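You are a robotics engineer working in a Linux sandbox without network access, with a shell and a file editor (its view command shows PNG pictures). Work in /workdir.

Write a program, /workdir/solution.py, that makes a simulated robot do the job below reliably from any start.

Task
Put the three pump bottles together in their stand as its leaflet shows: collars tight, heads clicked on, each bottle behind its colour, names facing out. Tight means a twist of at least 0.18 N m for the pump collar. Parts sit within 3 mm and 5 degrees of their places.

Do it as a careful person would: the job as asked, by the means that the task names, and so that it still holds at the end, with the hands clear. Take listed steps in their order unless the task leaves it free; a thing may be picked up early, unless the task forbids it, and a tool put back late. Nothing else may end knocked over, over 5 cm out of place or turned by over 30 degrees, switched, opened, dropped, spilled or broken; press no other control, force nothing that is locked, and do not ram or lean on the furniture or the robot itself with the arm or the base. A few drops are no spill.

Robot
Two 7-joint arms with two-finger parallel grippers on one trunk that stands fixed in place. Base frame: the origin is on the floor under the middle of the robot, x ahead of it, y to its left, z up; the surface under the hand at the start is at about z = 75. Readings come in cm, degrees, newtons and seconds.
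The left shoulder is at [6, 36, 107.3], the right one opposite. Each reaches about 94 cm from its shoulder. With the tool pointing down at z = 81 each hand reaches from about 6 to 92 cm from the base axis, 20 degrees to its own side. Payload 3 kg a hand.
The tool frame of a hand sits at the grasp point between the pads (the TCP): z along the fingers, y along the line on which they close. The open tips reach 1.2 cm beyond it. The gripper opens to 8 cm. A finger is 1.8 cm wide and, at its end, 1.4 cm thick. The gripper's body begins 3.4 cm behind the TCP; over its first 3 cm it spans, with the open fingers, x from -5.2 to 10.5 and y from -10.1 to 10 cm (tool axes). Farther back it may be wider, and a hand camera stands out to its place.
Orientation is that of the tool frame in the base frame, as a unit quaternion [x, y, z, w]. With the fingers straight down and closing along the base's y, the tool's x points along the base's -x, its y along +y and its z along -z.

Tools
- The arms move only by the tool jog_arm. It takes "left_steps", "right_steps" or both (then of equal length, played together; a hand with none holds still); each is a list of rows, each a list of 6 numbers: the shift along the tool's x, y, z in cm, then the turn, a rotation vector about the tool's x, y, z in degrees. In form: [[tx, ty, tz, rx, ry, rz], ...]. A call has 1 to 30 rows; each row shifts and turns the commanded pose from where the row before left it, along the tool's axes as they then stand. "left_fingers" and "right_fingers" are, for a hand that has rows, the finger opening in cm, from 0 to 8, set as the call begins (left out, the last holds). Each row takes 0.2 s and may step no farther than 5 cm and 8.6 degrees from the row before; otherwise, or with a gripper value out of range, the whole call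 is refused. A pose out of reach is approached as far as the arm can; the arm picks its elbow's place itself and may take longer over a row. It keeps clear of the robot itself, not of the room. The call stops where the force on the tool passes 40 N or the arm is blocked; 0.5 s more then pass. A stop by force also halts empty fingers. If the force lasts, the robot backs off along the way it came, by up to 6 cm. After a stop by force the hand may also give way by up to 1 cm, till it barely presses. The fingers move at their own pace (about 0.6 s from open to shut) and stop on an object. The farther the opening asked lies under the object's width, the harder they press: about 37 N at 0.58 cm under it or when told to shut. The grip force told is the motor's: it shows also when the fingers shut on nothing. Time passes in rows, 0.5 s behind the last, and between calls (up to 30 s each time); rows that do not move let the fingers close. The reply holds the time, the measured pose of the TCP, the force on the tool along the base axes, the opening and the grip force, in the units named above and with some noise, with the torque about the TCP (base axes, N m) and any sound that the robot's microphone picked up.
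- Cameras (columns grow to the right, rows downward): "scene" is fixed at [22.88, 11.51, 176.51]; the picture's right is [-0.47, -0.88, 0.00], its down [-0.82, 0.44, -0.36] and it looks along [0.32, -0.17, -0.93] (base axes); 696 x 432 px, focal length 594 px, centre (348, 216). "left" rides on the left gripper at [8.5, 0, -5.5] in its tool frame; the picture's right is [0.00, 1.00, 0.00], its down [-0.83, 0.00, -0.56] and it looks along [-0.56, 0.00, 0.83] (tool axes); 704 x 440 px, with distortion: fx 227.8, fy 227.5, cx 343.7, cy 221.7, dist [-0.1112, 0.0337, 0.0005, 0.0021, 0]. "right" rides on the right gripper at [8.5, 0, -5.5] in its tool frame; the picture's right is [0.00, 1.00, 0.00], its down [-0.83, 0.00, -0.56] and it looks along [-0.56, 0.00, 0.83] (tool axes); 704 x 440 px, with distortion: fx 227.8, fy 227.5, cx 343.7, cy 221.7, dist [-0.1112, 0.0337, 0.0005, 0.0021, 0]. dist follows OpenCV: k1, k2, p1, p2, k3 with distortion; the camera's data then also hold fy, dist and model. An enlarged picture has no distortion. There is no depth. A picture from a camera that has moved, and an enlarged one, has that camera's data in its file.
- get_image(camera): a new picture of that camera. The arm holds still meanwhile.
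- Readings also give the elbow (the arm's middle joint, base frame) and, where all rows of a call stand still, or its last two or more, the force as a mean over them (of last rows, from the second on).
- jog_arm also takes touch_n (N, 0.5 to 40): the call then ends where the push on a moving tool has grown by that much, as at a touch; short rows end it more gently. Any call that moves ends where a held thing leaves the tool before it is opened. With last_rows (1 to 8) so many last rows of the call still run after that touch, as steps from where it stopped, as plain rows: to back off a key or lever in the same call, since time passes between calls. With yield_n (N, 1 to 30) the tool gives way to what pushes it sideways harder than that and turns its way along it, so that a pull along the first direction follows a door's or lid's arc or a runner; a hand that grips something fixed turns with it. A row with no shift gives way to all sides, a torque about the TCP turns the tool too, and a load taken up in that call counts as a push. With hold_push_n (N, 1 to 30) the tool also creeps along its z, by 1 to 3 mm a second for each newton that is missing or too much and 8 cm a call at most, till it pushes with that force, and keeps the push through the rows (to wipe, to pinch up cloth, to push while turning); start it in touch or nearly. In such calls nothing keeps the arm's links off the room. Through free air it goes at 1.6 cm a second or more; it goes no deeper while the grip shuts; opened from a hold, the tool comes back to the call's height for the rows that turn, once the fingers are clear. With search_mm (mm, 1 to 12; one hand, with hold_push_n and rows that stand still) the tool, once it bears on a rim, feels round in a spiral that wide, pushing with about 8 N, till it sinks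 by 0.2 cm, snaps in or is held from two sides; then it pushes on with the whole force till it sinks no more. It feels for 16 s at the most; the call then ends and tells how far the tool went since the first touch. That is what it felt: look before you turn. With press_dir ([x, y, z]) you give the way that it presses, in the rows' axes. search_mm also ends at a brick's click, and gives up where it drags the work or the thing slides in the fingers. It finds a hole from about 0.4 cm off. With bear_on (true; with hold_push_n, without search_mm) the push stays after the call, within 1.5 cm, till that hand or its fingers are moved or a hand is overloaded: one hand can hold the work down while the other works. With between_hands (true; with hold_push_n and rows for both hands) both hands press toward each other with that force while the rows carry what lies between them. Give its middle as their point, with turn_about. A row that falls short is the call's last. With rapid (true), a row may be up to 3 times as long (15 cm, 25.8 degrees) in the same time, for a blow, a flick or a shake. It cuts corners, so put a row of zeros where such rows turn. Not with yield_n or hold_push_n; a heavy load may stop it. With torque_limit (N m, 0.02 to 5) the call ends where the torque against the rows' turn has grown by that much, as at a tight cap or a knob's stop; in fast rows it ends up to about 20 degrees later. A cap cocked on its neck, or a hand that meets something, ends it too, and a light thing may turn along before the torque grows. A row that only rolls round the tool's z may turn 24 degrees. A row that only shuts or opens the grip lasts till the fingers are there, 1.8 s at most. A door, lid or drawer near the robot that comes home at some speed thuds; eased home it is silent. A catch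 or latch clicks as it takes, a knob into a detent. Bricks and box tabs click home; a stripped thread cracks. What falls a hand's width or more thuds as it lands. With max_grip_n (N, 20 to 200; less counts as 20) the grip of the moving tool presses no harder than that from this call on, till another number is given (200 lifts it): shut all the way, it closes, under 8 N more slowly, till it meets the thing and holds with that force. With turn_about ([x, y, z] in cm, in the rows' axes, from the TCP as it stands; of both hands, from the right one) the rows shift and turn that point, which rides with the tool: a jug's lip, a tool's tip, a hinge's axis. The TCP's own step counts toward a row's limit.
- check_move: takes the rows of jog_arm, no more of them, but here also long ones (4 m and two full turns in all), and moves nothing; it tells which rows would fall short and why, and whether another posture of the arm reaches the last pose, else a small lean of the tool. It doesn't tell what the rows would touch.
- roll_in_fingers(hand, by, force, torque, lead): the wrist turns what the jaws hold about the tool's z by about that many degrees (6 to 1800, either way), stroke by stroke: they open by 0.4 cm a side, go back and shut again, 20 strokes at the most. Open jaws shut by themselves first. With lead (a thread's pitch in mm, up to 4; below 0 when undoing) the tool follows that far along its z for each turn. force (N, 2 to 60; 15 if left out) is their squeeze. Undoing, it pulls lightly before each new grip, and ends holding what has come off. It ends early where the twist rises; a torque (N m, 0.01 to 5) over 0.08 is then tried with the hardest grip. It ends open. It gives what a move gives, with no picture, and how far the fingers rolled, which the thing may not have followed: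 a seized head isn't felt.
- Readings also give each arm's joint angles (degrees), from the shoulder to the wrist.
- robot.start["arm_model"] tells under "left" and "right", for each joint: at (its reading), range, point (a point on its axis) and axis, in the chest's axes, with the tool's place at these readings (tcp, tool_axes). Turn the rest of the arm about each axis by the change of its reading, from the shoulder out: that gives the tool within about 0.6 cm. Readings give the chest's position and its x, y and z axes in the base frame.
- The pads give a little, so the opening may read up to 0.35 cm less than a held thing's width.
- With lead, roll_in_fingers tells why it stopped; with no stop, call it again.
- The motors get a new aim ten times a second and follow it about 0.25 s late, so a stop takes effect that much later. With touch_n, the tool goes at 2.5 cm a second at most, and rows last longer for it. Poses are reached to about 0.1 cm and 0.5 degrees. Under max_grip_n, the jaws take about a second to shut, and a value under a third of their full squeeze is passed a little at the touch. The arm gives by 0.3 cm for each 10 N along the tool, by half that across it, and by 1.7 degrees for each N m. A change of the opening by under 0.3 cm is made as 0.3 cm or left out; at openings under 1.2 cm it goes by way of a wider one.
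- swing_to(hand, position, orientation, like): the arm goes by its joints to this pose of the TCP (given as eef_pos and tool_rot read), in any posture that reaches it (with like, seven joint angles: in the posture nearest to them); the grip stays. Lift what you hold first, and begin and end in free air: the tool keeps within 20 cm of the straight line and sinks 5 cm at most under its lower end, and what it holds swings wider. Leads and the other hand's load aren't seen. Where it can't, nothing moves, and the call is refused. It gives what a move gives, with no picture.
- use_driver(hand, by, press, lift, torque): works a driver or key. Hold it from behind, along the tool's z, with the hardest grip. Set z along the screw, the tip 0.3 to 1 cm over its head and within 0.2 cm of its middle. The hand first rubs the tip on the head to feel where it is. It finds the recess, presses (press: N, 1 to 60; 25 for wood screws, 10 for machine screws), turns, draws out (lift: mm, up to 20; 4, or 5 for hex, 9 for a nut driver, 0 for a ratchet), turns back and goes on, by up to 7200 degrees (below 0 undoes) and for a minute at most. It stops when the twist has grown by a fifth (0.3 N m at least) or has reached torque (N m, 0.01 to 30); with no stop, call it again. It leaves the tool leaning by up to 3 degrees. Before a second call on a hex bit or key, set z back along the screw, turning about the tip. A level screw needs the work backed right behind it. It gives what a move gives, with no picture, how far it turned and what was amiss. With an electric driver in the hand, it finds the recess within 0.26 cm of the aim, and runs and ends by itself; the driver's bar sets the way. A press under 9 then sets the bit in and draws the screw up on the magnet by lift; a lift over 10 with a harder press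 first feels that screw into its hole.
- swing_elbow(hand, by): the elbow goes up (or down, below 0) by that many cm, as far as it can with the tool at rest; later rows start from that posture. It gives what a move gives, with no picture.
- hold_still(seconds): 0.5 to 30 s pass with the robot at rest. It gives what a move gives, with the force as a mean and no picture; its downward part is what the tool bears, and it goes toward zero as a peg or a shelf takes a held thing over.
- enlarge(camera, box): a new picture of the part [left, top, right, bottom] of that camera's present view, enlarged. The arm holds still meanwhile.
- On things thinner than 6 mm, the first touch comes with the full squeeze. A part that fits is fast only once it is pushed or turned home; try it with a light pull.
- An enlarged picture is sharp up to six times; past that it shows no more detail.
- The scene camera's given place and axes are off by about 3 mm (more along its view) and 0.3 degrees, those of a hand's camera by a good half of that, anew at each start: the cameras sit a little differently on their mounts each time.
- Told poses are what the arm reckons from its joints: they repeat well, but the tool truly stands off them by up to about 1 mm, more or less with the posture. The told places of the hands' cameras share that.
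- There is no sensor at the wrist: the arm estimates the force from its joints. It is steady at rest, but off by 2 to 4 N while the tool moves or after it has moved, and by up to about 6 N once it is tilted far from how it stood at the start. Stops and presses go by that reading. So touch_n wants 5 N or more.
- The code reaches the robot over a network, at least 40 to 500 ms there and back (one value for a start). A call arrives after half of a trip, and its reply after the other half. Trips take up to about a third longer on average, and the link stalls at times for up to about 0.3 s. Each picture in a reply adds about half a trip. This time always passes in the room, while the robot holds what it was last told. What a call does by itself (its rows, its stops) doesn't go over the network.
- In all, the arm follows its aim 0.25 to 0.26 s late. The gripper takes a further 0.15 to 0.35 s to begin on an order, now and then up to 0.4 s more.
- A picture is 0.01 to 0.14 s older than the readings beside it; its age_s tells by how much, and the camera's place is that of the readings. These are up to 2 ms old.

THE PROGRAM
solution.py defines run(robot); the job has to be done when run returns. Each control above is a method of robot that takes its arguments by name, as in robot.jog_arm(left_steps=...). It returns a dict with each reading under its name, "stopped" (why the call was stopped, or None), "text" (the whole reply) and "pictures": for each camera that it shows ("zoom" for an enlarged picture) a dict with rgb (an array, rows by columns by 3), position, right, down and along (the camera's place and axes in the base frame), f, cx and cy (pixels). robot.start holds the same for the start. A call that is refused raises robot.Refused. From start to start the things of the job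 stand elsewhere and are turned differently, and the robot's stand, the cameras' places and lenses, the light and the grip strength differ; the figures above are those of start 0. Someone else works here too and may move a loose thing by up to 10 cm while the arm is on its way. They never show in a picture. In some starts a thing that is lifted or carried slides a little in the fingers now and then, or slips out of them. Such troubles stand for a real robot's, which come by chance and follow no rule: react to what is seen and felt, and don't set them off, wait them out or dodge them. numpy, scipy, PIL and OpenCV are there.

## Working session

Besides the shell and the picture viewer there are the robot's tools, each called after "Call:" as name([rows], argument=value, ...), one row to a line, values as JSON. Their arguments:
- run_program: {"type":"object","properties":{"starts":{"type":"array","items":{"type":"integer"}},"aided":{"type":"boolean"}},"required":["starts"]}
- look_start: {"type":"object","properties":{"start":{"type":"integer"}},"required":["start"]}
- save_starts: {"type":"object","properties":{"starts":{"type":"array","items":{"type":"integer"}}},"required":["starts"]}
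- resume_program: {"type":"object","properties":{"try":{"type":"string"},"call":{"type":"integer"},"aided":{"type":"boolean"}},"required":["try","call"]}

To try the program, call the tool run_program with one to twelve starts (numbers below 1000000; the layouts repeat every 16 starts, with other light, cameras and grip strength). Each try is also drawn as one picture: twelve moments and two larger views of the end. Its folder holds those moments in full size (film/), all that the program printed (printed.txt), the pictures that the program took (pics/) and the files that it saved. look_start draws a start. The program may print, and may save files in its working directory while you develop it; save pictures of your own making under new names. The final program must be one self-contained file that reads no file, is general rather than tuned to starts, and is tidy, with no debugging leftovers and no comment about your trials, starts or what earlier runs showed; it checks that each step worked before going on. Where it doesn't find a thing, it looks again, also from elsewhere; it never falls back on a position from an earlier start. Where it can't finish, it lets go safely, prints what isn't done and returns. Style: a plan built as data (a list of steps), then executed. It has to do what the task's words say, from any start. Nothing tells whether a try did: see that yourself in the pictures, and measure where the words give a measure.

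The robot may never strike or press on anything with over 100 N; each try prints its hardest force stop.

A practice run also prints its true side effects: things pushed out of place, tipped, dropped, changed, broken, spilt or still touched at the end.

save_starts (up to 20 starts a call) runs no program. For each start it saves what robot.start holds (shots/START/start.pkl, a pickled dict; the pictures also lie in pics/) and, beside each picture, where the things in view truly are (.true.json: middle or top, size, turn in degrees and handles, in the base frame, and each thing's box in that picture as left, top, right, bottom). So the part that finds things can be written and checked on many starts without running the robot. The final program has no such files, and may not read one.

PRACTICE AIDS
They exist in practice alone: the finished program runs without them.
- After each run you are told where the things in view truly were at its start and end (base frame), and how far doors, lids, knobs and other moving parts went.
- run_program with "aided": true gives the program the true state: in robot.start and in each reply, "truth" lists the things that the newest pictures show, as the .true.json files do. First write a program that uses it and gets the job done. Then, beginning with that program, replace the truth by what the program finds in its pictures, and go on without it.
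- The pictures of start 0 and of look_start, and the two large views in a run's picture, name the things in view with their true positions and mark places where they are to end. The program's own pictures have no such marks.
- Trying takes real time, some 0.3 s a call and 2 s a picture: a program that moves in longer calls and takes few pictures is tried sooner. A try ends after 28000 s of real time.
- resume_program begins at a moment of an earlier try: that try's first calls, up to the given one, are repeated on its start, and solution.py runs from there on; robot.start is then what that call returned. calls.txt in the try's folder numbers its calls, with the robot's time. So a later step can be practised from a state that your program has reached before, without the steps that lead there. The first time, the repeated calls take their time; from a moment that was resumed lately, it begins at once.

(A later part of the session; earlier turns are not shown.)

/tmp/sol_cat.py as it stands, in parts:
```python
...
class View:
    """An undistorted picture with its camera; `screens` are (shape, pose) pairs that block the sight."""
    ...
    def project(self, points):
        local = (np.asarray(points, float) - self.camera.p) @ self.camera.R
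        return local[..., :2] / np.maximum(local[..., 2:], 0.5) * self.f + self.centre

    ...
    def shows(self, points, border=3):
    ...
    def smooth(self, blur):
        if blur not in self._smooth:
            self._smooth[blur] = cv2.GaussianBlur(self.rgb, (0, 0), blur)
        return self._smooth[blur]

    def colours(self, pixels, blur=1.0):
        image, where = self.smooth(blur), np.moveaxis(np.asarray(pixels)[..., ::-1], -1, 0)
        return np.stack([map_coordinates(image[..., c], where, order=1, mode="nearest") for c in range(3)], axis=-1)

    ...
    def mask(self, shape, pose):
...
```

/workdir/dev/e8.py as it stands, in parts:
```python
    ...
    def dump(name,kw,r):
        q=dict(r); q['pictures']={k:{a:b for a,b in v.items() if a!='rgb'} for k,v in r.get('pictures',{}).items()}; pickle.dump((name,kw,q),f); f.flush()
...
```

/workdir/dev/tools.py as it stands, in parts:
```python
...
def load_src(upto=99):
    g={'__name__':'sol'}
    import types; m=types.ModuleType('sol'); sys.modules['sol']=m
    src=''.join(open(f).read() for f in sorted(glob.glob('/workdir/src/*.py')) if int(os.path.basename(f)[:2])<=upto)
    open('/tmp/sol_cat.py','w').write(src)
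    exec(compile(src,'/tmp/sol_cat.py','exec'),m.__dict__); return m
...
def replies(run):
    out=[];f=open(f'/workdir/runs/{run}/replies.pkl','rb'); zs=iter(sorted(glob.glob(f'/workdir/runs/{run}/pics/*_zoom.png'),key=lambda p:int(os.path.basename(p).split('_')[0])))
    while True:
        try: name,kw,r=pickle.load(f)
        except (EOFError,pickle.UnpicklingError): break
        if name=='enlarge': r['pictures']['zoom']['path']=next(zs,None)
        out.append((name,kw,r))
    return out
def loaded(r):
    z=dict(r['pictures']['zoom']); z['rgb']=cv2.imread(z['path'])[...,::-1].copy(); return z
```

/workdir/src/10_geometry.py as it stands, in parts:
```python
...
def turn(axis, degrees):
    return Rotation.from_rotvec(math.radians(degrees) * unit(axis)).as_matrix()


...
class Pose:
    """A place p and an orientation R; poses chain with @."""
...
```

```bash
cd /workdir && cat src/20_models.py src/30_vision.py
```

```text
# ---------------------------------------------------------------- what the things look like (cm)

def pillar(r, x, y, z0, z1, creases=()):
    return Solid(ring(r, r, r, z0, x, y), ring(r, r, r, z1, x, y), creases=creases)


def upright_face(x, half_width, z0, z1):
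    return np.array([[x, half_width, z1], [x, -half_width, z1], [x, -half_width, z0], [x, half_width, z0]])


PITCH = 7.5
TABLE_LEVEL = 75.0
BOARD_THICKNESS = 1.2

# The kit's board has its origin in the middle of its top, x away from the robot.
BOARD = Shape([box(-16, 16, -40, 40, -BOARD_THICKNESS, 0, creases=[1]),
               box(9.3, 11.7, -33.55, -16.45, 0, 5),
               box(-6.3, -3.7, 16.2, 33.8, 0, 1.1, creases=[1])],
              [pillar(0.72, -5, 25 + k * PITCH, 0, 1.1, creases=[1]) for k in (-1, 0, 1)])
FIXTURES = Shape([box(-13.4, -12.25, 18, 32, 0, 0.8), box(-11.75, -10.6, 18, 32, 0, 0.8)]
                 + [pillar(0.35, x, y + k * PITCH, 0, 0.9) for x, y in ((1.5, 25), (-7, -25)) for k in (-1, 0, 1)])
TABLE = Shape([box(-21, 21, -65, 65, -6, -BOARD_THICKNESS)])
# The leaflet, and room for whatever else stands behind the board.
BACKDROP = Shape([Solid(upright_face(17, 21.5, -2, -1) + 4.3 * Y, upright_face(32, 21.5, -2, 25.5) + 4.3 * Y),
                  box(20, 60, -65, 26, -2, 6), box(29, 60, -65, 26, -2, 20)])

# The stand has its origin under the middle pocket, x to its back.
STAND = Shape([box(-9.0, 3.55, -11.5, 11.5, 0, 2.4, r=0.8), box(-3.35, 3.55, -11.5, 11.5, 2.39, 3.6, creases=[1])],
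              [box(-2.73, 2.73, k * PITCH - 2.73, k * PITCH + 2.73, 0.8, 3.6, creases=[1]) for k in (-1, 0, 1)]
              + [box(-6.8, -3.77, -9.68, 9.68, 1.6, 2.4, creases=[1]), box(-8.03, -7.54, -10.15, 10.15, 1.6, 2.4, creases=[1])])

# Parts have their origin in the middle of their foot, and their front toward -x.
BOTTLE = Shape([Solid(ring(2.4, 2.4, 1.1, 0), ring(2.6, 2.6, 1.2, 0.3), ring(2.6, 2.6, 1.2, 9.9), ring(2.1, 2.1, 0.95, 10.7), creases=[3]),
                lathe((1.36, 10.7), (1.36, 12.15), (1.25, 12.4), creases=[2])], [lathe((1.1, 0.8), (1.1, 12.4), creases=[1])])
CHAMBER = Shape([lathe((0.3, 0), (0.3, 7.3), creases=[]), lathe((0.3, 7.3), (0.975, 8.25), (0.975, 12.6), creases=[2]),
                 lathe((1.31, 11.4), (1.31, 11.6), creases=[1])], [lathe((0.82, 8.4), (0.82, 12.6), creases=[1])])
SPRING = Shape([lathe((0.62, 0), (0.62, 3.0), creases=[])])
PISTON = Shape([lathe((0.69, 0), (0.69, 1.1), creases=[1]), lathe((0.4, 1.1), (0.4, 4.05), (0.28, 4.2), creases=[])])
COLLAR = Shape([lathe((1.76, 0), (1.76, 1.75)), lathe((1.32, 1.75), (1.32, 2.65), (1.18, 2.8), creases=[1])],
               [lathe((0.47, 2.4), (0.47, 2.8), creases=[1]), lathe((1.42, 0), (1.42, 1.4), creases=[0])])
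HEAD = Shape([lathe((0.875, 0), (0.875, 1.1), creases=[]), lathe((1.3, 1.1), (1.3, 1.95), (1.15, 2.1), creases=[0, 2]),
              Solid(upright_face(-1.1, 0.5, 1.15, 2.0), upright_face(-4.0, 0.35, 1.2, 1.75), creases=[1])])
TRAY = Shape([box(-1.4, 1.4, -9.5, 9.5, 0, 1.7, r=0.45, creases=[1])], [box(-1.28, 1.28, -9.38, 9.38, 0.2, 1.7, creases=[])])
STRIP = Shape([box(-0.2, 0.2, -10, 10, 0, 2.8)])


# The hand, in its tool frame.
@lru_cache(maxsize=None)
def fingers_at(opening):
    solids = []
    for side in (1, -1):
        def section(half_width, thickness, z):
            return ring(half_width, thickness / 2, 0, z, 0, side * (opening + thickness) / 2)
        solids += [Solid(section(0.9, 1.55, -0.6), section(0.9, 1.45, 1.25)),
                   Solid(section(0.95, 1.7, -0.6), section(1.05, 2.65, -2.3), section(1.05, 2.65, -3.4))]
    return Shape(solids)


PALM = Shape([Solid(ring(1.9, 10.2, 0, -3.4), ring(2.7, 10.3, 0, -7), ring(2.7, 10.3, 0, -10.5)),
              box(-5.4, -2, -4.5, 4.5, -8, -4.2), box(-4.6, 4.6, -10, 10, -16, -10.5)])
CAMERA_HOUSING = Shape([box(6.5, 10.6, -1.6, 1.6, -8.5, -4.85), box(2.5, 9, -2, 2, -11, -7.5)])
# Around the flange's axis, x pointing to the forearm.
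WRIST = Shape([box(-6, 16, -8, 8, -27, -15, r=5)])


def finger_lines(opening):
    """The sharp lines of its own hand that a hand camera sees."""
    lines = [np.array([[1.9, -2, -3.47], [1.9, 2, -3.47]])]
    for side in (1, -1):
        lines += [np.array([[0.86, side * (opening / 2 + 0.95), z] for z in (-0.5, 0.9)]),
                  np.array([[0.86, side * (opening / 2 + y), 1.07] for y in (0.15, 1.3)])]
    return Shape([], marks=lines)


# ---------------------------------------------------------------- pictures and model fitting

class View:
    """An undistorted picture with its camera; `screens` are (shape, pose) pairs that block the sight."""

    def __init__(self, picture, error=None, screens=()):
        self.rgb = np.asarray(picture["rgb"], np.float32)
        u, _, v = np.linalg.svd(np.column_stack([picture[k] for k in ("right", "down", "along")]))
        self.told = Pose(picture["position"], u @ v)
        self.camera = self.told if error is None else self.told @ error
        self.f = float(picture["f"])
        self.centre = np.array([picture["cx"], picture["cy"]], float) - 0.5
        self.size = np.array(self.rgb.shape[1::-1])
        self.screens = list(screens)
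        self._smooth, self._tensor = {}, {}

    def project(self, points):
        local = (np.asarray(points, float) - self.camera.p) @ self.camera.R
        return local[..., :2] / np.maximum(local[..., 2:], 0.5) * self.f + self.centre

    def rays(self, pixels):
        flat = (np.asarray(pixels, float) - self.centre) / self.f
        return unit(np.concatenate([flat, np.ones(flat.shape[:-1] + (1,))], axis=-1)) @ self.camera.R.T

    def on_level(self, pixels, z):
        rays = self.rays(pixels)
        return self.camera.p + rays * ((z - self.camera.p[2]) / np.minimum(rays[..., 2:], -0.05))

    def scale(self, point):
        """Pixels per cm at a point."""
        return self.f / max((point - self.camera.p) @ self.camera.R[:, 2], 1.0)

    def shows(self, points, border=3):
        pixels = self.project(points)
        seen = np.all((pixels >= border) & (pixels <= self.size - 1 - border), axis=-1)
        seen &= (points - self.camera.p) @ self.camera.R[:, 2] > 1
        for shape, pose in self.screens:
            back = pose.inverse()
            seen &= ~shape.hides(back(points), back(self.camera.p))
        return seen

    def smooth(self, blur):
        if blur not in self._smooth:
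            self._smooth[blur] = cv2.GaussianBlur(self.rgb, (0, 0), blur)
        return self._smooth[blur]

    def colours(self, pixels, blur=1.0):
        image, where = self.smooth(blur), np.moveaxis(np.asarray(pixels)[..., ::-1], -1, 0)
        return np.stack([map_coordinates(image[..., c], where, order=1, mode="nearest") for c in range(3)], axis=-1)

    def tensor(self, blur):
        """Per pixel, the three terms that give the squared relative contrast in any direction."""
        if blur not in self._tensor:
            image = self.smooth(blur)
            level = (image.mean(axis=2, keepdims=True) + 25) * 8 / math.hypot(blur, 1)
            gx, gy = (cv2.Sobel(image, cv2.CV_32F, *d) / level for d in ((1, 0), (0, 1)))
            self._tensor[blur] = np.stack([(gx * gx).mean(2), (gx * gy).mean(2), (gy * gy).mean(2)], axis=-1)
        return self._tensor[blur]

    def mask(self, shape, pose):
        mask = np.zeros(self.size[::-1], np.uint8)
        for solid in shape.solids:
            points = pose(solid.points)
            points = points[(points - self.camera.p) @ self.camera.R[:, 2] > 0.5]
            if len(points) > 2:
                cv2.fillConvexPoly(mask, cv2.convexHull((self.project(points) * 16).round().astype(np.int32)), 1, shift=4)
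        return mask


@dataclass
class Edges:
    """Sample points on the edges of a shape that a view should show."""
    local: np.ndarray
    pixels: np.ndarray
    normals: np.ndarray
    outline: np.ndarray


def edges_of(shape, pose, view, spacing=6.0):
    spacing = max(spacing / view.scale(pose(shape.middle)), shape.radius / 90)
    lines = list(shape.marks)
    for solid in shape.solids + shape.holes:
        lines += [np.vstack([solid.rings[k], solid.rings[k][:1]]) for k in solid.creases]
    for solid in shape.solids:
        hull = cv2.convexHull(view.project(pose(solid.points)).astype(np.float32), returnPoints=False)[:, 0]
        chain = []
        for a, b in zip(hull, np.roll(hull, -1)):
            if solid.ring_of[a] != solid.ring_of[b] or solid.ring_of[a] not in solid.creases:
                chain += [b] if chain else [a, b]
            elif chain:
                lines.append(solid.points[chain])
                chain = []
        if chain:
            lines.append(solid.points[chain])
    local, directions = (np.vstack(part) for part in zip(*(along(line, spacing) for line in lines)))
    keep = view.shows(pose(local)) & ~shape.hides(local, pose.inverse()(view.camera.p))
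    local, directions = local[keep], directions[keep]
    pixels = view.project(pose(local))
    tangents = unit(view.project(pose(local + 0.01 * directions)) - pixels)
    normals = tangents[:, ::-1] * (1, -1)
    mask = view.mask(shape, pose)
    ahead, behind = (mask[tuple((pixels + s * normals).round().astype(int).clip(0, view.size - 1).T[::-1])] for s in (2.5, -2.5))
    normals[ahead > behind] *= -1
    return Edges(local, pixels, normals, ahead != behind)


def contrast(view, pixels, normals, blur):
    """How clearly, from 0 to 1, the picture has an edge of the given direction at each pixel."""
    columns, rows = (np.clip(pixels[..., k].round().astype(int), 0, view.size[k] - 1) for k in (0, 1))
    xx, xy, yy = np.moveaxis(view.tensor(blur)[rows, columns], -1, 0)
    nx, ny = normals[..., 0], normals[..., 1]
    across = np.maximum(xx * nx * nx + 2 * xy * nx * ny + yy * ny * ny, 0)
    strength = np.maximum(np.sqrt(across) - 1.5 * np.sqrt(np.maximum(xx + yy - across, 0)), 0)
    return strength / (strength + 0.04)


def edge_scores(shape, pose, poses, views, blur):
    """The edge support of many poses near one pose."""
    rotations, places = np.array([q.R for q in poses]), np.array([q.p for q in poses])
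    total, weight = np.zeros(len(poses)), 1e-6
    for view in views:
        edges = edges_of(shape, pose, view, spacing=3.0 * blur)
        every = max(1, len(edges.local) // 250)
        weights = np.where(edges.outline[::every], 1.0, 0.6)
        pixels = view.project(edges.local[::every] @ rotations.transpose(0, 2, 1) + places[:, None])
        total += contrast(view, pixels, edges.normals[::every], blur) @ weights
        weight += weights.sum()
    return total / weight


def find_edges(view, edges, reach):
    """Along each normal, the offset in pixels of the most likely edge, and its clarity."""
    blur = 1.0 if reach < 7 else 2.0
    steps = np.arange(-math.ceil(reach) - 2, math.ceil(reach) + 3.0)
    tangents = edges.normals[:, ::-1] * (1, -1)
    line = edges.pixels[:, None] + steps[:, None] * edges.normals[:, None]
    profile = np.mean([view.colours(line + s * tangents[:, None], blur) for s in (-1.5, 0, 1.5)], axis=0)
    slope = np.sqrt(((profile[:, 2:] - profile[:, :-2]) ** 2).mean(axis=2)) / 2
    left, middle, right = slope[:, :-2], slope[:, 1:-1], slope[:, 2:]
    peaks = np.where((middle >= left) & (middle > right), middle, 0)
    best = (peaks * np.exp(-(steps[2:-2] / reach) ** 2)).argmax(axis=1)
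    a, b, c, peak = (part[np.arange(len(best)), best] for part in (left, middle, right, peaks))
    offsets = steps[2:-2][best] + np.clip(0.5 * (a - c) / np.minimum(a - 2 * b + c, -1e-6), -0.5, 0.5)
    strength = np.maximum(peak * math.hypot(blur, 1) - 0.8, 0) / (profile.mean(axis=(1, 2)) + 25)
    return offsets, strength / (strength + 0.04)


def twisted(pose, twist, frame):
    """The pose shifted (cm) and turned (degrees) along the axes of a frame, about its origin."""
    return frame @ Pose(twist[:3], Rotation.from_rotvec(np.radians(twist[3:])).as_matrix()) @ frame.inverse() @ pose


def edge_slopes(view, points, normals, frame):
    """Pixels that edge points move along their normals for each cm and degree of a twist."""
    local = (points - view.camera.p) @ view.camera.R
    depth = local[:, 2:]
    pull = np.hstack([normals, -(normals * local[:, :2]).sum(axis=1, keepdims=True) / depth]) * view.f / depth
    pull = pull @ view.camera.R.T
    return np.hstack([pull @ frame.R, np.radians(np.cross(points - frame.p, pull)) @ frame.R])


def refine(shape, pose, views, spread, frame=None, reaches=(8, 5, 3, 2.5, 2.5)):
    """Fit a pose to the edges in views; `spread` tells how far it may be off in the six ways of `frame`."""
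    frame = frame or Pose(pose(shape.middle))
    stiffness = np.diag(1 / np.maximum(spread, 1e-4) ** 2)
    start, twist = pose, np.zeros(6)
    for reach in reaches:
        slopes, offsets, clarity = [], [], []
        for view in views:
            edges = edges_of(shape, pose, view)
            if len(edges.local):
                offset, clear = find_edges(view, edges, reach)
                slopes.append(edge_slopes(view, pose(edges.local), edges.normals, frame))
                offsets.append(offset)
                clarity.append(clear)
        if not slopes:
            break
        slopes, offsets, clarity = np.vstack(slopes), np.concatenate(offsets), np.concatenate(clarity)
        step = np.zeros(6)
        for _ in range(4):
            weights = 0.2 * clarity / (1 + ((offsets - slopes @ step) / (0.35 * reach)) ** 2)
            weighted = slopes.T * weights
            step = np.linalg.solve(weighted @ slopes + stiffness, weighted @ offsets - stiffness @ twist)
        twist += step
        pose = twisted(start, twist, frame)
    return pose


def support(shape, pose, views):
    """The share of a shape's edges (of its outline, mostly) that the views bear out."""
    total, weight = 0.0, 1e-6
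    for view in views:
        edges = edges_of(shape, pose, view)
        if len(edges.local):
            slack = max(1.0, 0.03 * view.scale(pose(shape.middle)))
            clear = np.max([contrast(view, edges.pixels + s * slack * edges.normals, edges.normals, 1.0)
                            for s in (-1, -0.5, 0, 0.5, 1)], axis=0)
            weights = np.where(edges.outline, 1.0, 0.4)
            total += np.clip(clear / 0.5, 0, 1) @ weights
            weight += weights.sum()
    return total / weight
```

```bash
cd /workdir && cat dev/tools.py dev/rec.py dev/lib0.py; cat dev/fit_fingers2.py; cat solution.py | tail -80
```

```text
import json,glob,os,sys
import numpy as np, cv2
np.set_printoptions(precision=3, suppress=True, linewidth=170)
def load_src(upto=99):
    g={'__name__':'sol'}
    import types; m=types.ModuleType('sol'); sys.modules['sol']=m
    src=''.join(open(f).read() for f in sorted(glob.glob('/workdir/src/*.py')) if int(os.path.basename(f)[:2])<=upto)
    open('/tmp/sol_cat.py','w').write(src)
    exec(compile(src,'/tmp/sol_cat.py','exec'),m.__dict__); return m
def pic(path):
    d=json.load(open(path[:-4]+'.json')); d['rgb']=cv2.imread(path)[...,::-1].copy(); return d
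def draw(S,view,items,gain=1.0,up=1):
    im=np.clip(view.rgb[...,::-1]*gain,0,255).astype(np.uint8).copy()
    if up!=1: im=cv2.resize(im,None,fx=up,fy=up,interpolation=cv2.INTER_CUBIC)
    for shape,pose in items:
        e=S.edges_of(shape,pose,view)
        for p,o in zip(e.pixels,e.outline):
            cv2.circle(im,tuple((((p+.5)*up-.5)*16).round().astype(int)),14,(0,0,255) if o else (0,255,0),-1,cv2.LINE_AA,4)
    return im
def sheet(ims,out,cols=2,scale=1):
    h=max(i.shape[0] for i in ims);w=max(i.shape[1] for i in ims);rows=-(-len(ims)//cols)
    s=np.zeros((h*rows,w*cols,3),np.uint8)
    for k,i in enumerate(ims): s[k//cols*h:k//cols*h+i.shape[0],k%cols*w:k%cols*w+i.shape[1]]=i
    if scale!=1: s=cv2.resize(s,None,fx=scale,fy=scale,interpolation=cv2.INTER_AREA)
    cv2.imwrite(out,s)
import pickle
def replies(run):
    out=[];f=open(f'/workdir/runs/{run}/replies.pkl','rb'); zs=iter(sorted(glob.glob(f'/workdir/runs/{run}/pics/*_zoom.png'),key=lambda p:int(os.path.basename(p).split('_')[0])))
    while True:
        try: name,kw,r=pickle.load(f)
        except (EOFError,pickle.UnpicklingError): break
        if name=='enlarge': r['pictures']['zoom']['path']=next(zs,None)
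        out.append((name,kw,r))
    return out
def loaded(r):
    z=dict(r['pictures']['zoom']); z['rgb']=cv2.imread(z['path'])[...,::-1].copy(); return z


# ---- development harness (not part of the final program)
import pickle as _pickle, sys as _sys, time as _time, traceback as _tb
class _Rec:
    def __init__(s,robot):
        s._r=robot; s.start=robot.start; s.Refused=robot.Refused; s._f=open('replies.pkl','wb'); s.n=0; s.truth=robot.start.get('truth'); s._dump('start',{},robot.start)
    def _dump(s,name,kw,r):
        q=dict(r); q['pictures']={k:{a:b for a,b in v.items() if a!='rgb'} for k,v in r.get('pictures',{}).items()}
        _pickle.dump((name,kw,q),s._f); s._f.flush()
    def __getattr__(s,name):
        def call(**kw):
            r=getattr(s._r,name)(**kw); s.n+=1; s._dump(name,kw,r); _STATE['n']=s.n; _STATE['t']=r.get('time_s',_STATE['t'])
            if r.get('truth') is not None: _STATE['truth']=r['truth']
            if name=='enlarge': _STATE['pic']+=1
            return r
        return call
_STATE=dict(n=0,t=0,truth=[],pic=0)
_LOG=None
def trace(*a):
    global _LOG
    if _LOG is None: _LOG=open('log.txt','w',buffering=1)
    np.set_printoptions(precision=2,suppress=True,linewidth=200)
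    print(f"[{_STATE['n']} p{_STATE['pic']} {_STATE['t']:.0f}s]",*[f'{x:.2f}' if isinstance(x,float) else (f'<{x.p} yaw {x.yaw:.1f} lean {x.lean:.1f}>' if isinstance(x,Pose) else x) for x in a],file=_LOG)
_run=run
def run(robot):
    t=_time.process_time()
    try: _run(_Rec(robot) if not hasattr(robot,'replay') else robot)
    except Exception:
        trace(_tb.format_exc()); raise
    trace('cpu',_time.process_time()-t)
import numpy as np, math, sys
from scipy.spatial.transform import Rotation as Rot
sys.stdout=open('log.txt','w',buffering=1)
np.set_printoptions(precision=2, suppress=True, linewidth=150)
DOWN=np.diag([-1.,1.,-1.])
def rot(ax,deg): return Rot.from_rotvec(np.radians(deg)*np.array(ax,float)/np.linalg.norm(ax)).as_matrix()
def ori(yaw=0,tilt=0): return rot([0,0,1],yaw)@DOWN@rot([0,1,0],tilt)
KNOWN=('time_s','left_','right_','chest','left joints','right joints')
def extra(r): return ' | '.join(l for l in r['text'].split('\n') if not l.startswith(KNOWN))
def things(r,name): return [t for t in r['truth'] if t['name']==name]
def show(r,*names):
    for t in r['truth']:
        if any(n in t['name'] for n in names): print('    ',t['name'],t['centre'],t['yaw'],t['tilt'],t['foot_top_z'])
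class Arm:
    def __init__(s,robot,side):
        s.robot=robot; s.side=side; s.take(robot.start); s.sync()
    def sync(s): s.cp=s.p.copy(); s.cR=s.R.copy()
    def take(s,r):
        s.r=r
        s.p=np.array(r[s.side+'_eef_pos']); s.R=Rot.from_quat(r[s.side+'_tool_rot']).as_matrix()
        s.f=np.array(r[s.side+'_wrist_force']); s.w=r[s.side+'_grip_width']; s.q=r[s.side+'_joint angles']
        return r
    def rows(s,p,R,step=4.5,turn=8):
        p0=s.cp; R0=s.cR
        rv=Rot.from_matrix(R0.T@R).as_rotvec()
        n=max(1,math.ceil(np.linalg.norm(p-p0)/step),math.ceil(np.degrees(np.linalg.norm(rv))/turn))
        return [[*map(float,(R0@Rot.from_rotvec(rv*k/n).as_matrix()).T@(p-p0)/n),*map(float,np.degrees(rv)/n)] for k in range(n)]
    def jog(s,rows,fingers=None,**kw):
        a={s.side+'_steps':rows}
        if fingers is not None: a[s.side+'_fingers']=fingers
        r=s.take(s.robot.jog_arm(**a,**kw))
        for w in rows:
            s.cp=s.cp+s.cR@w[:3]; s.cR=s.cR@Rot.from_rotvec(np.radians(w[3:])).as_matrix()
        if r['stopped'] or 'hold_push_n' in kw or np.linalg.norm(s.cp-s.p)>1: s.sync()
        return r
    def say(s,what): print(s.side[0],s.r['time_s'],what,'p',s.p,'f',s.f,'tq',s.r[s.side+'_torque'],'w',s.w,s.r[s.side+'_finger_force'],s.r['stopped'] or '',extra(s.r))
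    def go(s,p,R=None,fingers=None,step=4.5,say=True,**kw):
        p=np.array(p,float); R=s.cR if R is None else R
        rows=s.rows(p,R,step)
        for i in range(0,len(rows),30):
            r=s.jog(rows[i:i+30],fingers,**kw)
            if r['stopped']: break
        if say or r['stopped'] or np.linalg.norm(s.p-p)>.2: s.say(f'go {p} err {s.p-p} rot {np.degrees(Rot.from_matrix(s.R@R.T).magnitude()):.1f}')
        return r
    def up(s,z,**kw): return s.go([*s.cp[:2],z],**kw)
    def grip(s,w,**kw):
        r=s.jog([[0]*6],w,**kw); s.say(f'grip {w}'); return r
    def zoom(s,pt,k=6):
        c=np.array([8.5,0,-5.5]); v=s.R.T@(np.array(pt)-s.p)-c
        x=v[1];y=v@[-.8279,0,-.5608];z=v@[-.5608,0,.8279]
        x/=z;y/=z;r2=x*x+y*y;d=1-.1112*r2+.0337*r2*r2
        u=343.7+227.8*x*d;w=221.7+227.5*y*d
        u=np.clip(u,352/k,704-352/k);w=np.clip(w,220/k,440-220/k)
        return s.robot.enlarge(camera=s.side,box=[round(u-352/k),round(w-220/k),round(u+352/k),round(w+220/k)])
def szoom(robot,cam,pt,k=6):
    v=np.array(pt)-cam['position']; z=v@cam['along']; u=cam['cx']+cam['f']*(v@cam['right'])/z; w=cam['cy']+cam['f']*(v@cam['down'])/z
    u=np.clip(u,348/k,696-348/k);w=np.clip(w,216/k,432-216/k)
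    return robot.enlarge(camera='scene',box=[round(u-348/k),round(w-216/k),round(u+348/k),round(w+216/k)])
from fit_fingers import *
import itertools
R=S.Rotation
def toolpose(r,side): return S.Pose(r[side+'_eef_pos'],R.from_quat(r[side+'_tool_rot']).as_matrix())
def fingers(d,h):
    m=[]
    for s in (1,-1):
        m+=[np.array([[d['xf'],s*(h+d['a']),-.4],[d['xf'],s*(h+d['a']),1.0]]),
            np.array([[d['xf'],s*(h+.15),d['zt']],[d['xf'],s*(h+1.3),d['zt']]])]
    m+=[np.array([[d['xp'],-2,d['zp']],[d['xp'],2,d['zp']]])]
    return S.Shape([],marks=m)
def cal(sh,v,told,rot=.001):
    v.camera=told; g=np.arange(-.48,.5,.04)
    poses=[S.Pose(told.R@q) for q in itertools.product(g,g,g)]
    po=poses[S.edge_scores(sh,S.Pose(),poses,[v],2.0).argmax()]
    po=S.refine(sh,po,[v],np.array([.3,.3,.3,rot,rot,.3]),frame=told,reaches=(5,3,2.5,2.5))
    return po.inverse()@told,S.support(sh,po,[v])
r0=pickle.load(open('../shots/0/start.pkl','rb'))
mount={s:toolpose(r0,s).inverse()@S.View(r0['pictures'][s]).told for s in ('left','right')}
V=[(S.View(pic(f'../runs/017_start0/pics/{k}_zoom.png')),s,w) for k,s,w in (('004','right',8),('008','right',3.99),('019','left',8),('022','left',3.99))]
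p0=dict(xf=.87,a=.95,zt=1.17,xp=1.9,zp=-3.37,**{s+str(k):0 for s in ('left','right') for k in range(6)})
for v,s,w in V[::2]:
    c,q=cal(fingers(p0,4),v,mount[s]); e=mount[s].inverse()@c; print(e.p,q)
    for k in range(3): p0[s+str(k)]=e.p[k]
sig={k:.15 for k in p0}; sig['xp']=.001
def build(d):
    out=[]
    for v,s,w in V:
        v.camera=mount[s]@T([d[s+str(k)] for k in range(6)]); out.append((v,fingers(d,w/2),S.Pose()))
    return out
d=dimfit(build,p0,sig,None,(6,4,3,2.5))
sheet([draw(S,v,[(sh,po)],1) for v,sh,po in build(d)],'../v/a.png')
sh=fingers(d,4); rows=[]
for k in range(16):
    r=pickle.load(open(f'../shots/{k}/start.pkl','rb'))
    for s in ('left','right'):
        v=S.View(undist(f'../shots/{k}/pics/000_{s}.png')); tool=toolpose(r,s); told=tool.inverse()@v.told
        true,q=cal(sh,v,told); a=CAM.inverse()@told; b=CAM.inverse()@true
        rows.append([*a.p,R.from_matrix(a.R).as_rotvec(degrees=True)[2],*b.p,R.from_matrix(b.R).as_rotvec(degrees=True)[2],q])
rows=np.array(rows); print(rows[:12]); 
for sl in (rows[0::2],rows[1::2]):
  print(sl.mean(0)); print(sl.std(0)); e=sl[:,4:8]-sl[:,:4]; print('err',e.mean(0),e.std(0))
import numpy as np, math, sys
from scipy.spatial.transform import Rotation as Rot
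sys.stdout=open('log.txt','w',buffering=1)
np.set_printoptions(precision=2, suppress=True, linewidth=150)
DOWN=np.diag([-1.,1.,-1.])
def rot(ax,deg): return Rot.from_rotvec(np.radians(deg)*np.array(ax,float)/np.linalg.norm(ax)).as_matrix()
def ori(yaw=0,tilt=0): return rot([0,0,1],yaw)@DOWN@rot([0,1,0],tilt)
KNOWN=('time_s','left_','right_','chest','left joints','right joints')
def extra(r): return ' | '.join(l for l in r['text'].split('\n') if not l.startswith(KNOWN))
def things(r,name): return [t for t in r['truth'] if t['name']==name]
def show(r,*names):
    for t in r['truth']:
        if any(n in t['name'] for n in names): print('    ',t['name'],t['centre'],t['yaw'],t['tilt'],t['foot_top_z'])
class Arm:
    def __init__(s,robot,side):
        s.robot=robot; s.side=side; s.take(robot.start); s.sync()
    def sync(s): s.cp=s.p.copy(); s.cR=s.R.copy()
    def take(s,r):
        s.r=r
        s.p=np.array(r[s.side+'_eef_pos']); s.R=Rot.from_quat(r[s.side+'_tool_rot']).as_matrix()
        s.f=np.array(r[s.side+'_wrist_force']); s.w=r[s.side+'_grip_width']; s.q=r[s.side+'_joint angles']
        return r
    def rows(s,p,R,step=4.5,turn=8):
        p0=s.cp; R0=s.cR
        rv=Rot.from_matrix(R0.T@R).as_rotvec()
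        n=max(1,math.ceil(np.linalg.norm(p-p0)/step),math.ceil(np.degrees(np.linalg.norm(rv))/turn))
        return [[*map(float,(R0@Rot.from_rotvec(rv*k/n).as_matrix()).T@(p-p0)/n),*map(float,np.degrees(rv)/n)] for k in range(n)]
    def jog(s,rows,fingers=None,**kw):
        a={s.side+'_steps':rows}
        if fingers is not None: a[s.side+'_fingers']=fingers
        r=s.take(s.robot.jog_arm(**a,**kw))
        for w in rows:
            s.cp=s.cp+s.cR@w[:3]; s.cR=s.cR@Rot.from_rotvec(np.radians(w[3:])).as_matrix()
        if r['stopped'] or 'hold_push_n' in kw or np.linalg.norm(s.cp-s.p)>1: s.sync()
        return r
    def say(s,what): print(s.side[0],s.r['time_s'],what,'p',s.p,'f',s.f,'tq',s.r[s.side+'_torque'],'w',s.w,s.r[s.side+'_finger_force'],s.r['stopped'] or '',extra(s.r))
    def go(s,p,R=None,fingers=None,step=4.5,say=True,**kw):
        p=np.array(p,float); R=s.cR if R is None else R
        rows=s.rows(p,R,step)
        for i in range(0,len(rows),30):
            r=s.jog(rows[i:i+30],fingers,**kw)
            if r['stopped']: break
        if say or r['stopped'] or np.linalg.norm(s.p-p)>.2: s.say(f'go {p} err {s.p-p} rot {np.degrees(Rot.from_matrix(s.R@R.T).magnitude()):.1f}')
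        return r
    def up(s,z,**kw): return s.go([*s.cp[:2],z],**kw)
    def grip(s,w,**kw):
        r=s.jog([[0]*6],w,**kw); s.say(f'grip {w}'); return r
    def zoom(s,pt,k=6):
        c=np.array([8.5,0,-5.5]); v=s.R.T@(np.array(pt)-s.p)-c
        x=v[1];y=v@[-.8279,0,-.5608];z=v@[-.5608,0,.8279]
        x/=z;y/=z;r2=x*x+y*y;d=1-.1112*r2+.0337*r2*r2
        u=343.7+227.8*x*d;w=221.7+227.5*y*d
        u=np.clip(u,352/k,704-352/k);w=np.clip(w,220/k,440-220/k)
        return s.robot.enlarge(camera=s.side,box=[round(u-352/k),round(w-220/k),round(u+352/k),round(w+220/k)])
def szoom(robot,cam,pt,k=6):
    v=np.array(pt)-cam['position']; z=v@cam['along']; u=cam['cx']+cam['f']*(v@cam['right'])/z; w=cam['cy']+cam['f']*(v@cam['down'])/z
    u=np.clip(u,348/k,696-348/k);w=np.clip(w,216/k,432-216/k)
    return robot.enlarge(camera='scene',box=[round(u-348/k),round(w-216/k),round(u+348/k),round(w+216/k)])
import pickle
def run(robot):
    f=open('replies.pkl','wb')
    def dump(name,kw,r):
        q=dict(r); q['pictures']={k:{a:b for a,b in v.items() if a!='rgb'} for k,v in r.get('pictures',{}).items()}; pickle.dump((name,kw,q),f); f.flush()
    dump('start',{},robot.start)
    R=Arm(robot,'right'); L=Arm(robot,'left')
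    def box(A,b): dump('enlarge',dict(camera=A.side,box=b),robot.enlarge(camera=A.side,box=b))
    st=[t for t in robot.start['truth'] if t['name']=='refill bottle'][0]['centre']
    X=min((56,61,66,71,76),key=lambda x:abs(x-st[0])); ys=min((-14,-9,-4,1),key=lambda y:abs(y+17.5-st[1])); print(X,ys,st)
    for A,s in ((R,-1),(L,1)):
        A.up(112); A.go([48,s*22-6,112],ori(0,15)); box(A,[168,220,520,440]); box(A,[40,0,664,390])
    R.go([42,-52,110],ori(0,0))
    for A,s in ((L,1),(R,-1)):
        for y in (8,22,37):
            A.go([X-11.5,ys+s*y,103],ori(0,17)); box(A,[112,0,576,290])
        A.go([X-9,ys+s*1,90],ori(0,0)); box(A,[168,60,520,280])
        A.go([X-9,ys+s*10,92],ori(-s*70,0)); box(A,[168,60,520,280])
        A.up(104);A.go([42,s*52,110],ori(0,0))
```

```bash
cd /workdir && cat mont.py lg.sh && ls runs/018_start16 runs/018_start16/pics && python3 - <<'E'
import sys; sys.path.insert(0,'dev')
from tools import *
R=replies('018_start16')
print(R[0][2].keys())
print(R[1][2].keys())
print(R[1][2]['text'])
print(R[1][2]['pictures'])
for t in R[0][2]['truth']: print(t)
print(len(R))
E
```

```text
import sys,glob
from PIL import Image, ImageDraw
def mont(fs,out,cols=2,scale=1.0):
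    ims=[Image.open(f).convert('RGB') for f in fs]
    w=int(max(i.width for i in ims)*scale);h=int(max(i.height for i in ims)*scale)
    rows=(len(ims)+cols-1)//cols
    im=Image.new('RGB',(w*cols,h*rows))
    for k,(i,f) in enumerate(zip(ims,fs)):
        if scale!=1: i=i.resize((int(i.width*scale),int(i.height*scale)),Image.LANCZOS)
        im.paste(i,((k%cols)*w,(k//cols)*h))
        ImageDraw.Draw(im).text(((k%cols)*w+3,(k//cols)*h+3),f.split('/')[-1],fill=(255,255,0))
    im.save(out)
if __name__=='__main__':
    out=sys.argv[1];cols=int(sys.argv[2]);sc=float(sys.argv[3])
    mont(sys.argv[4:],out,cols,sc)
#!/bin/bash
sed -e 's/the force on the tool changed by as much as was asked/TOUCH/; s/; the commanded pose is now the measured one//; s/ tq \[[^]]*\]//; s/ (left hand)//; s/ (right hand)//; s/[0-9.]* times; it has.*//; s/stops so far.*//; s/; the commanded pose now lies.*//; s/  */ /g' "$1" | cut -c1-${2:-230}
runs/018_start16:
calls.txt
film
film.png
log.txt
pics
printed.txt
replies.pkl
solution.py

runs/018_start16/pics:
000_left.json
000_left.png
000_right.json
000_right.png
000_scene.json
000_scene.png
003_zoom.json
003_zoom.png
004_zoom.json
004_zoom.png
007_zoom.json
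007_zoom.png
008_zoom.json
008_zoom.png
012_zoom.json
012_zoom.png
014_zoom.json
014_zoom.png
016_zoom.json
016_zoom.png
019_zoom.json
019_zoom.png
021_zoom.json
021_zoom.png
026_zoom.json
026_zoom.png
028_zoom.json
028_zoom.png
031_zoom.json
031_zoom.png
033_zoom.json
033_zoom.png
036_zoom.json
036_zoom.png
dict_keys(['stopped', 'text', 'time_s', 'left_eef_pos', 'left_tool_rot', 'left_wrist_force', 'left_torque', 'left_grip_width', 'left_finger_force', 'left_joint angles', 'left_elbow', 'right_eef_pos', 'right_tool_rot', 'right_wrist_force', 'right_torque', 'right_grip_width', 'right_finger_force', 'right_joint angles', 'right_elbow', 'chest position', 'chest axes', 'truth', 'pictures', 'arm_model'])
dict_keys(['stopped', 'text', '1.82 times; it has an f, cx and cy of its own', 'truth', 'pictures'])
1.82 times; it has an f, cx and cy of its own
{'zoom': {'position': array([ 41.2 , -27.98, 119.48]), 'right': array([-0.005,  1.   ,  0.005]), 'down': array([0.944, 0.003, 0.33 ]), 'along': array([ 0.33 ,  0.007, -0.944]), 'f': 414.6, 'cx': 354.4, 'cy': 3.4, 'age_s': 0.095, 'path': '/workdir/runs/018_start16/pics/003_zoom.png'}}
{'name': 'refill bottle', 'centre': [66.0, 8.5, 82.4], 'size': [5.2, 5.2, 12.4], 'yaw': -90.0, 'tilt': 0, 'foot_top_z': [76.2, 88.6]}
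{'name': 'pump chamber', 'centre': [66.0, -26.5, 82.5], 'size': [2.6, 2.6, 12.6], 'yaw': -90.0, 'tilt': 0, 'foot_top_z': [76.2, 88.8]}
{'name': 'pump spring', 'centre': [51.9, 2.8, 77.7], 'size': [1.3, 1.2, 3.0], 'yaw': -165.0, 'tilt': 0, 'foot_top_z': [76.2, 79.2]}
{'name': 'pump piston', 'centre': [56.8, 5.5, 78.3], 'size': [1.4, 1.4, 4.2], 'yaw': -48.0, 'tilt': 0, 'foot_top_z': [76.2, 80.4]}
{'name': 'refill bottle', 'centre': [66.0, 16.9, 82.4], 'size': [5.2, 5.2, 12.4], 'yaw': -86.0, 'tilt': 0, 'foot_top_z': [76.2, 88.6]}
{'name': 'pump chamber', 'centre': [66.0, -34.0, 82.5], 'size': [2.6, 2.6, 12.6], 'yaw': -90.0, 'tilt': 0, 'foot_top_z': [76.2, 88.8]}
{'name': 'pump spring', 'centre': [41.2, 20.8, 77.7], 'size': [1.3, 1.2, 3.0], 'yaw': 23.0, 'tilt': 0, 'foot_top_z': [76.2, 79.2]}
{'name': 'pump piston', 'centre': [40.6, 17.7, 78.3], 'size': [1.4, 1.4, 4.2], 'yaw': -146.0, 'tilt': 0, 'foot_top_z': [76.2, 80.4]}
{'name': 'refill bottle', 'centre': [65.5, 26.5, 82.4], 'size': [5.2, 5.2, 12.4], 'yaw': -82.0, 'tilt': 0, 'foot_top_z': [76.2, 88.6]}
{'name': 'pump chamber', 'centre': [66.0, -41.5, 82.5], 'size': [2.6, 2.6, 12.6], 'yaw': -90.0, 'tilt': 0, 'foot_top_z': [76.2, 88.8]}
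{'name': 'pump spring', 'centre': [60.6, 16.4, 77.7], 'size': [1.3, 1.2, 3.0], 'yaw': 20.0, 'tilt': 0, 'foot_top_z': [76.2, 79.2]}
{'name': 'pump piston', 'centre': [48.1, 5.2, 78.3], 'size': [1.4, 1.4, 4.2], 'yaw': -31.0, 'tilt': 0, 'foot_top_z': [76.2, 80.4]}
{'name': 'drip tray', 'centre': [46.5, -10.5, 77.0], 'size': [19.0, 2.8, 1.7], 'yaw': -54.0, 'tilt': 0, 'foot_top_z': [76.2, 77.9]}
{'name': 'name strip', 'centre': [43.5, 16.0, 77.6], 'size': [20.0, 0.4, 2.8], 'yaw': -90.0, 'tilt': 0, 'foot_top_z': [76.2, 79.0]}
{'name': 'pump collar', 'centre': [57.0, -26.5, 77.6], 'size': [3.5, 3.5, 2.8], 'yaw': -90.0, 'tilt': 0, 'foot_top_z': [76.2, 79.0]}
{'name': 'pump head', 'centre': [47.1, -26.5, 77.2], 'size': [2.6, 5.3, 2.1], 'yaw': -90.0, 'tilt': 0, 'foot_top_z': [76.2, 78.3]}
15
```

```bash
cd /workdir && python3 mont.py v/a.png 3 0.55 $(ls runs/018_start16/pics/*zoom.png)
```

```text
(no output)
```

View /workdir/v/a.png

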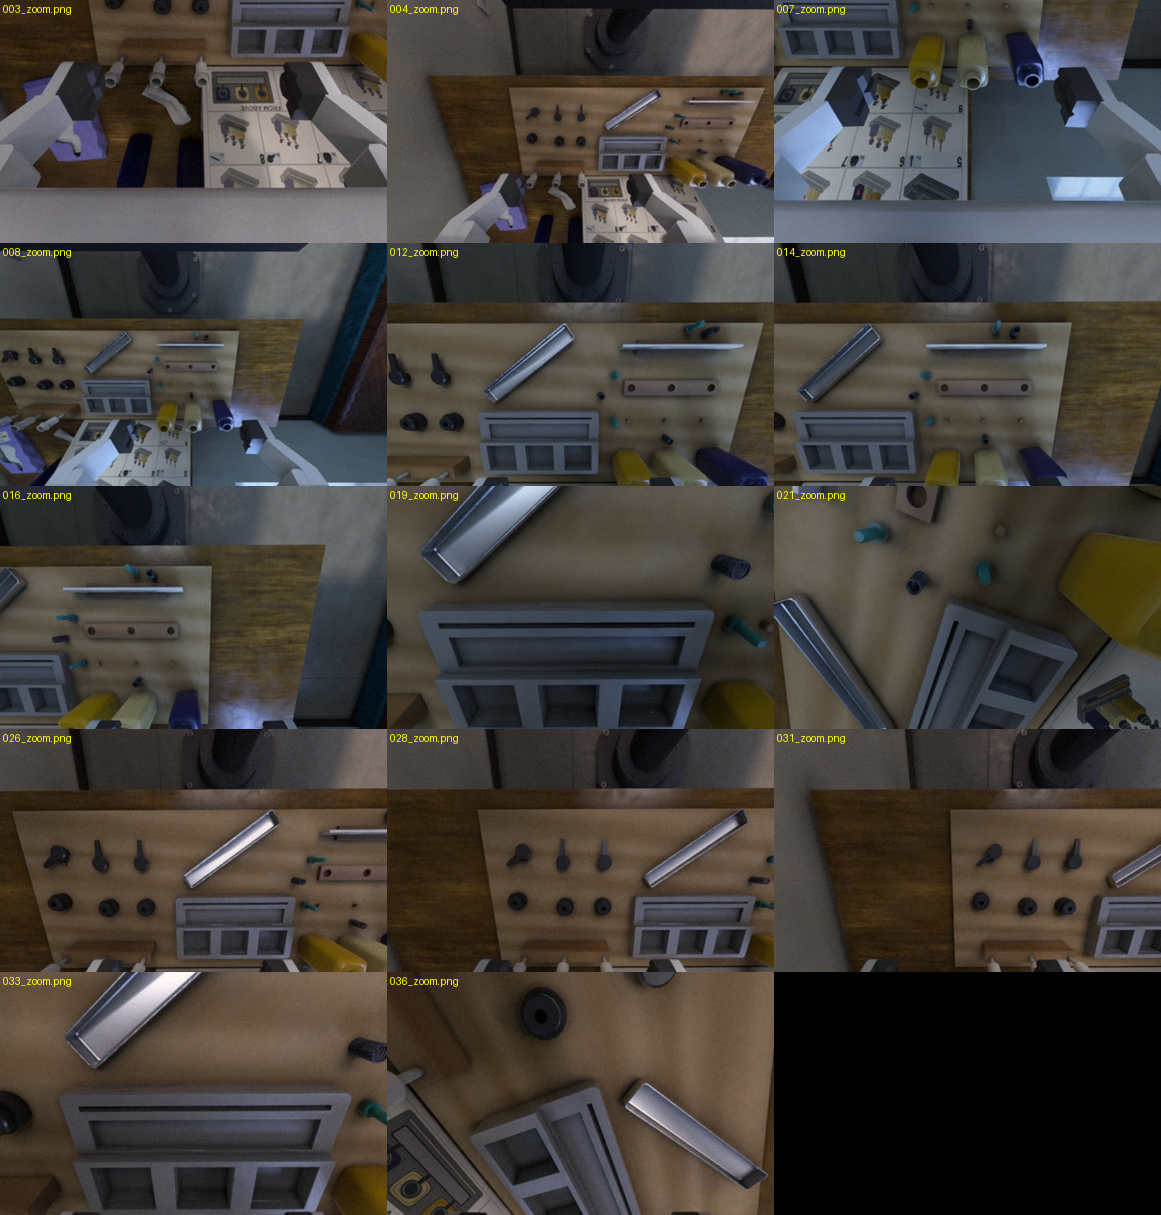

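View /workdir/start0/pics/000_scene.png

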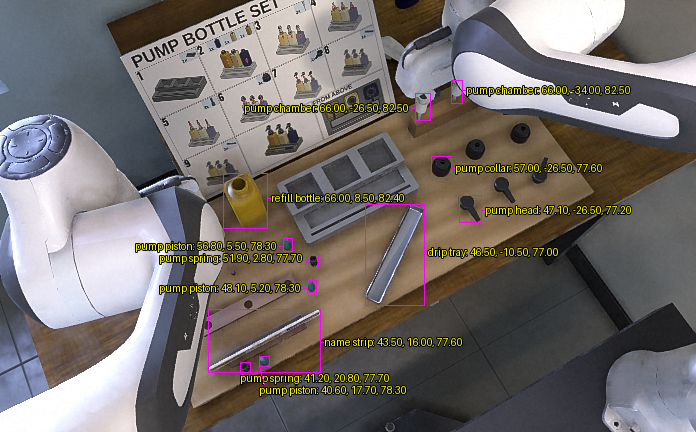

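```bash
cd /workdir && cat > dev/survey_data.py <<'E'
from tools import *
STARTS=[16,17,19,21,22,23,25,26,28,29,30,31]
def merged_truth(R,extra=()):
    out=[]
    for t in [t for _,_,r in R for t in r.get('truth') or []]+list(extra):
        if not any(o['name']==t['name'] and np.linalg.norm(np.subtract(o['centre'],t['centre']))<.8 for o in out): out.append(t)
    return out
def truth_pose(S,t):
    shape={'refill bottle':S.BOTTLE,'pump chamber':S.CHAMBER,'pump spring':S.SPRING,'pump piston':S.PISTON,'pump collar':S.COLLAR,'pump head':S.HEAD,'drip tray':S.TRAY,'name strip':S.STRIP}.get(t['name'])
    if shape is None: return None,None
    R=S.turn(S.Z,t['yaw']+90)
    return shape,S.Pose(np.array(t['centre'])-R@shape.middle,R)
E
cd dev && python3 - <<'E'
from survey_data import *
S=load_src()
import collections
stats=collections.defaultdict(list)
for k in STARTS:
    R=replies(f'018_start{k}'); T=merged_truth(R)
    c=collections.Counter(t['name'] for t in T)
    X=[t for t in T if t['name']=='refill bottle'][0]['centre']; 
    x0=min((56,61,66,71,76),key=lambda x:abs(x-X[0])); ys=min((-14,-9,-4,1),key=lambda y:abs(y+17.5-X[1]))
    board=S.Pose((x0-10.5,ys,76.2))
    print(k,x0,ys,dict(c) if k==16 else len(T))
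    bs=sorted([t for t in T if t['name']=='refill bottle'],key=lambda t:t['centre'][1])
    for i in (5,6,7,10,11,12,8,13):
        v=S.View(loaded(R[i][2]))
        g=board(np.array([(x,y,0) for x in np.arange(-15,15,1.) for y in np.arange(-39,39,1.)])); g=g[v.shows(g)]
        ref=np.median(v.colours(v.project(g)),axis=0)
        if i in (5,10): print('   ref',ref)
        L=np.log((v.smooth(1.0)+4)/(ref+4))
        F=np.dstack([L.mean(2),L[...,2]-L[...,0],L[...,1]-(L[...,0]+L[...,2])/2])
        px=v.project(g).round().astype(int); stats['board'].append(F[px[:,1],px[:,0]])
        g=board(np.array([(x,y,-1.2) for x in np.arange(-19,15,1.) for y in np.arange(-55,55,1.) if abs(y)>42 or x<-18])); g=g[v.shows(g)]
        px=v.project(g).round().astype(int); stats['table'].append(F[px[:,1],px[:,0]])
        items=[(t,*truth_pose(S,t)) for t in T if t['tilt']<3]+[({'name':'stand'},S.STAND,board@S.Pose((8.26,0,0)))]
        for t,sh,po in items:
            if sh is None: continue
            m=cv2.erode(v.mask(sh,po),np.ones((5,5),np.uint8))>0; m[400:]=False
            name=t['name']+(str([b is t for b in bs].index(True)) if t['name']=='refill bottle' else '')
            if m.sum(): 
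                f=F[m]; stats[name].append(f[np.random.permutation(len(f))[:300]])
pickle.dump(dict(stats),open('/tmp/colstats.pkl','wb'))
for n,f in stats.items():
    f=np.vstack(f); print(f'{n:16s}',*[np.percentile(f[:,c],[5,25,50,75,95]).round(2) for c in range(3)])
E
```

```text
16 66 -9 {'refill bottle': 3, 'pump chamber': 3, 'pump spring': 3, 'pump piston': 3, 'drip tray': 1, 'name strip': 1, 'pump collar': 1, 'pump head': 1}
   ref [78.808 75.685 66.602]
   ref [84.531 69.734 54.892]
17 76 -9 16
   ref [88.4   79.2   68.139]
   ref [79.71  72.23  60.623]
19 66 -4 16
   ref [89.492 80.217 65.458]
   ref [90.556 80.057 62.84 ]
21 61 1 16
   ref [87.412 76.346 62.254]
   ref [83.754 73.121 58.046]
22 76 1 16
   ref [89.837 78.745 65.657]
   ref [86.69  75.024 59.876]
23 61 1 16
   ref [74.653 64.501 54.534]
   ref [88.545 80.082 67.457]
25 66 -14 16
   ref [95.458 82.548 69.523]
   ref [78.699 69.021 58.424]
26 56 -4 16
   ref [49.178 42.497 34.004]
   ref [81.224 69.555 54.75 ]
28 61 -4 16
   ref [107.683  94.567  75.94 ]
   ref [122.762 101.449  78.737]
29 61 -4 16
   ref [112.088  92.503  71.366]
   ref [99.426 86.921 68.145]
30 66 1 16
   ref [86.873 74.222 58.354]
   ref [108.838  94.534  75.335]
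31 61 -4 16
   ref [95.635 82.856 66.505]
   ref [78.61  68.922 55.292]
board            [-0.74 -0.25 -0.    0.17  0.41] [-0.32 -0.1  -0.02  0.31  0.52] [-0.08 -0.04 -0.01  0.01  0.06]
table            [-0.94 -0.77 -0.43 -0.02  0.22] [-0.67 -0.54 -0.44 -0.32  0.11] [-0.07  0.05  0.1   0.14  0.19]
refill bottle0   [-1.1  -0.78 -0.57 -0.45 -0.28] [-1.96 -1.64 -1.37 -1.1  -0.71] [0.25 0.43 0.56 0.7  0.85]
pump chamber     [-0.68 -0.53 -0.44 -0.34 -0.14] [-0.52 -0.44 -0.41 -0.36 -0.27] [-0.    0.02  0.03  0.05  0.06]
pump spring      [-1.45 -0.99 -0.72 -0.48 -0.07] [0.14 0.37 0.5  0.58 0.7 ] [-0.14 -0.11 -0.1  -0.08 -0.03]
pump piston      [-0.96 -0.61 -0.4  -0.18  0.13] [0.03 0.67 0.96 1.14 1.34] [0.04 0.18 0.29 0.36 0.44]
refill bottle1   [-0.44 -0.1   0.08  0.19  0.34] [-0.44 -0.16 -0.11 -0.05  0.02] [0.05 0.07 0.08 0.1  0.19]
refill bottle2   [-1.33 -0.95 -0.78 -0.56  0.33] [-0.03  0.38  0.57  0.73  0.96] [-0.42 -0.34 -0.27 -0.18  0.07]
drip tray        [-0.35 -0.02  0.26  0.61  1.14] [0.07 0.3  0.38 0.49 0.66] [-0.09 -0.07 -0.06 -0.04 -0.01]
name strip       [0.01 0.52 0.72 0.83 0.99] [0.25 0.36 0.41 0.45 0.52] [-0.08 -0.07 -0.06 -0.05 -0.03]
pump collar      [-1.55 -1.27 -1.09 -0.82 -0.45] [-0.13  0.11  0.34  0.49  0.61] [-0.12 -0.09 -0.07 -0.04  0.01]
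pump head        [-1.01 -0.77 -0.61 -0.51 -0.15] [0.11 0.41 0.49 0.56 0.65] [-0.11 -0.09 -0.08 -0.07 -0.03]
stand            [-0.77 -0.4  -0.08  0.18  0.42] [0.16 0.36 0.42 0.49 0.58] [-0.09 -0.07 -0.06 -0.05 -0.02]
```

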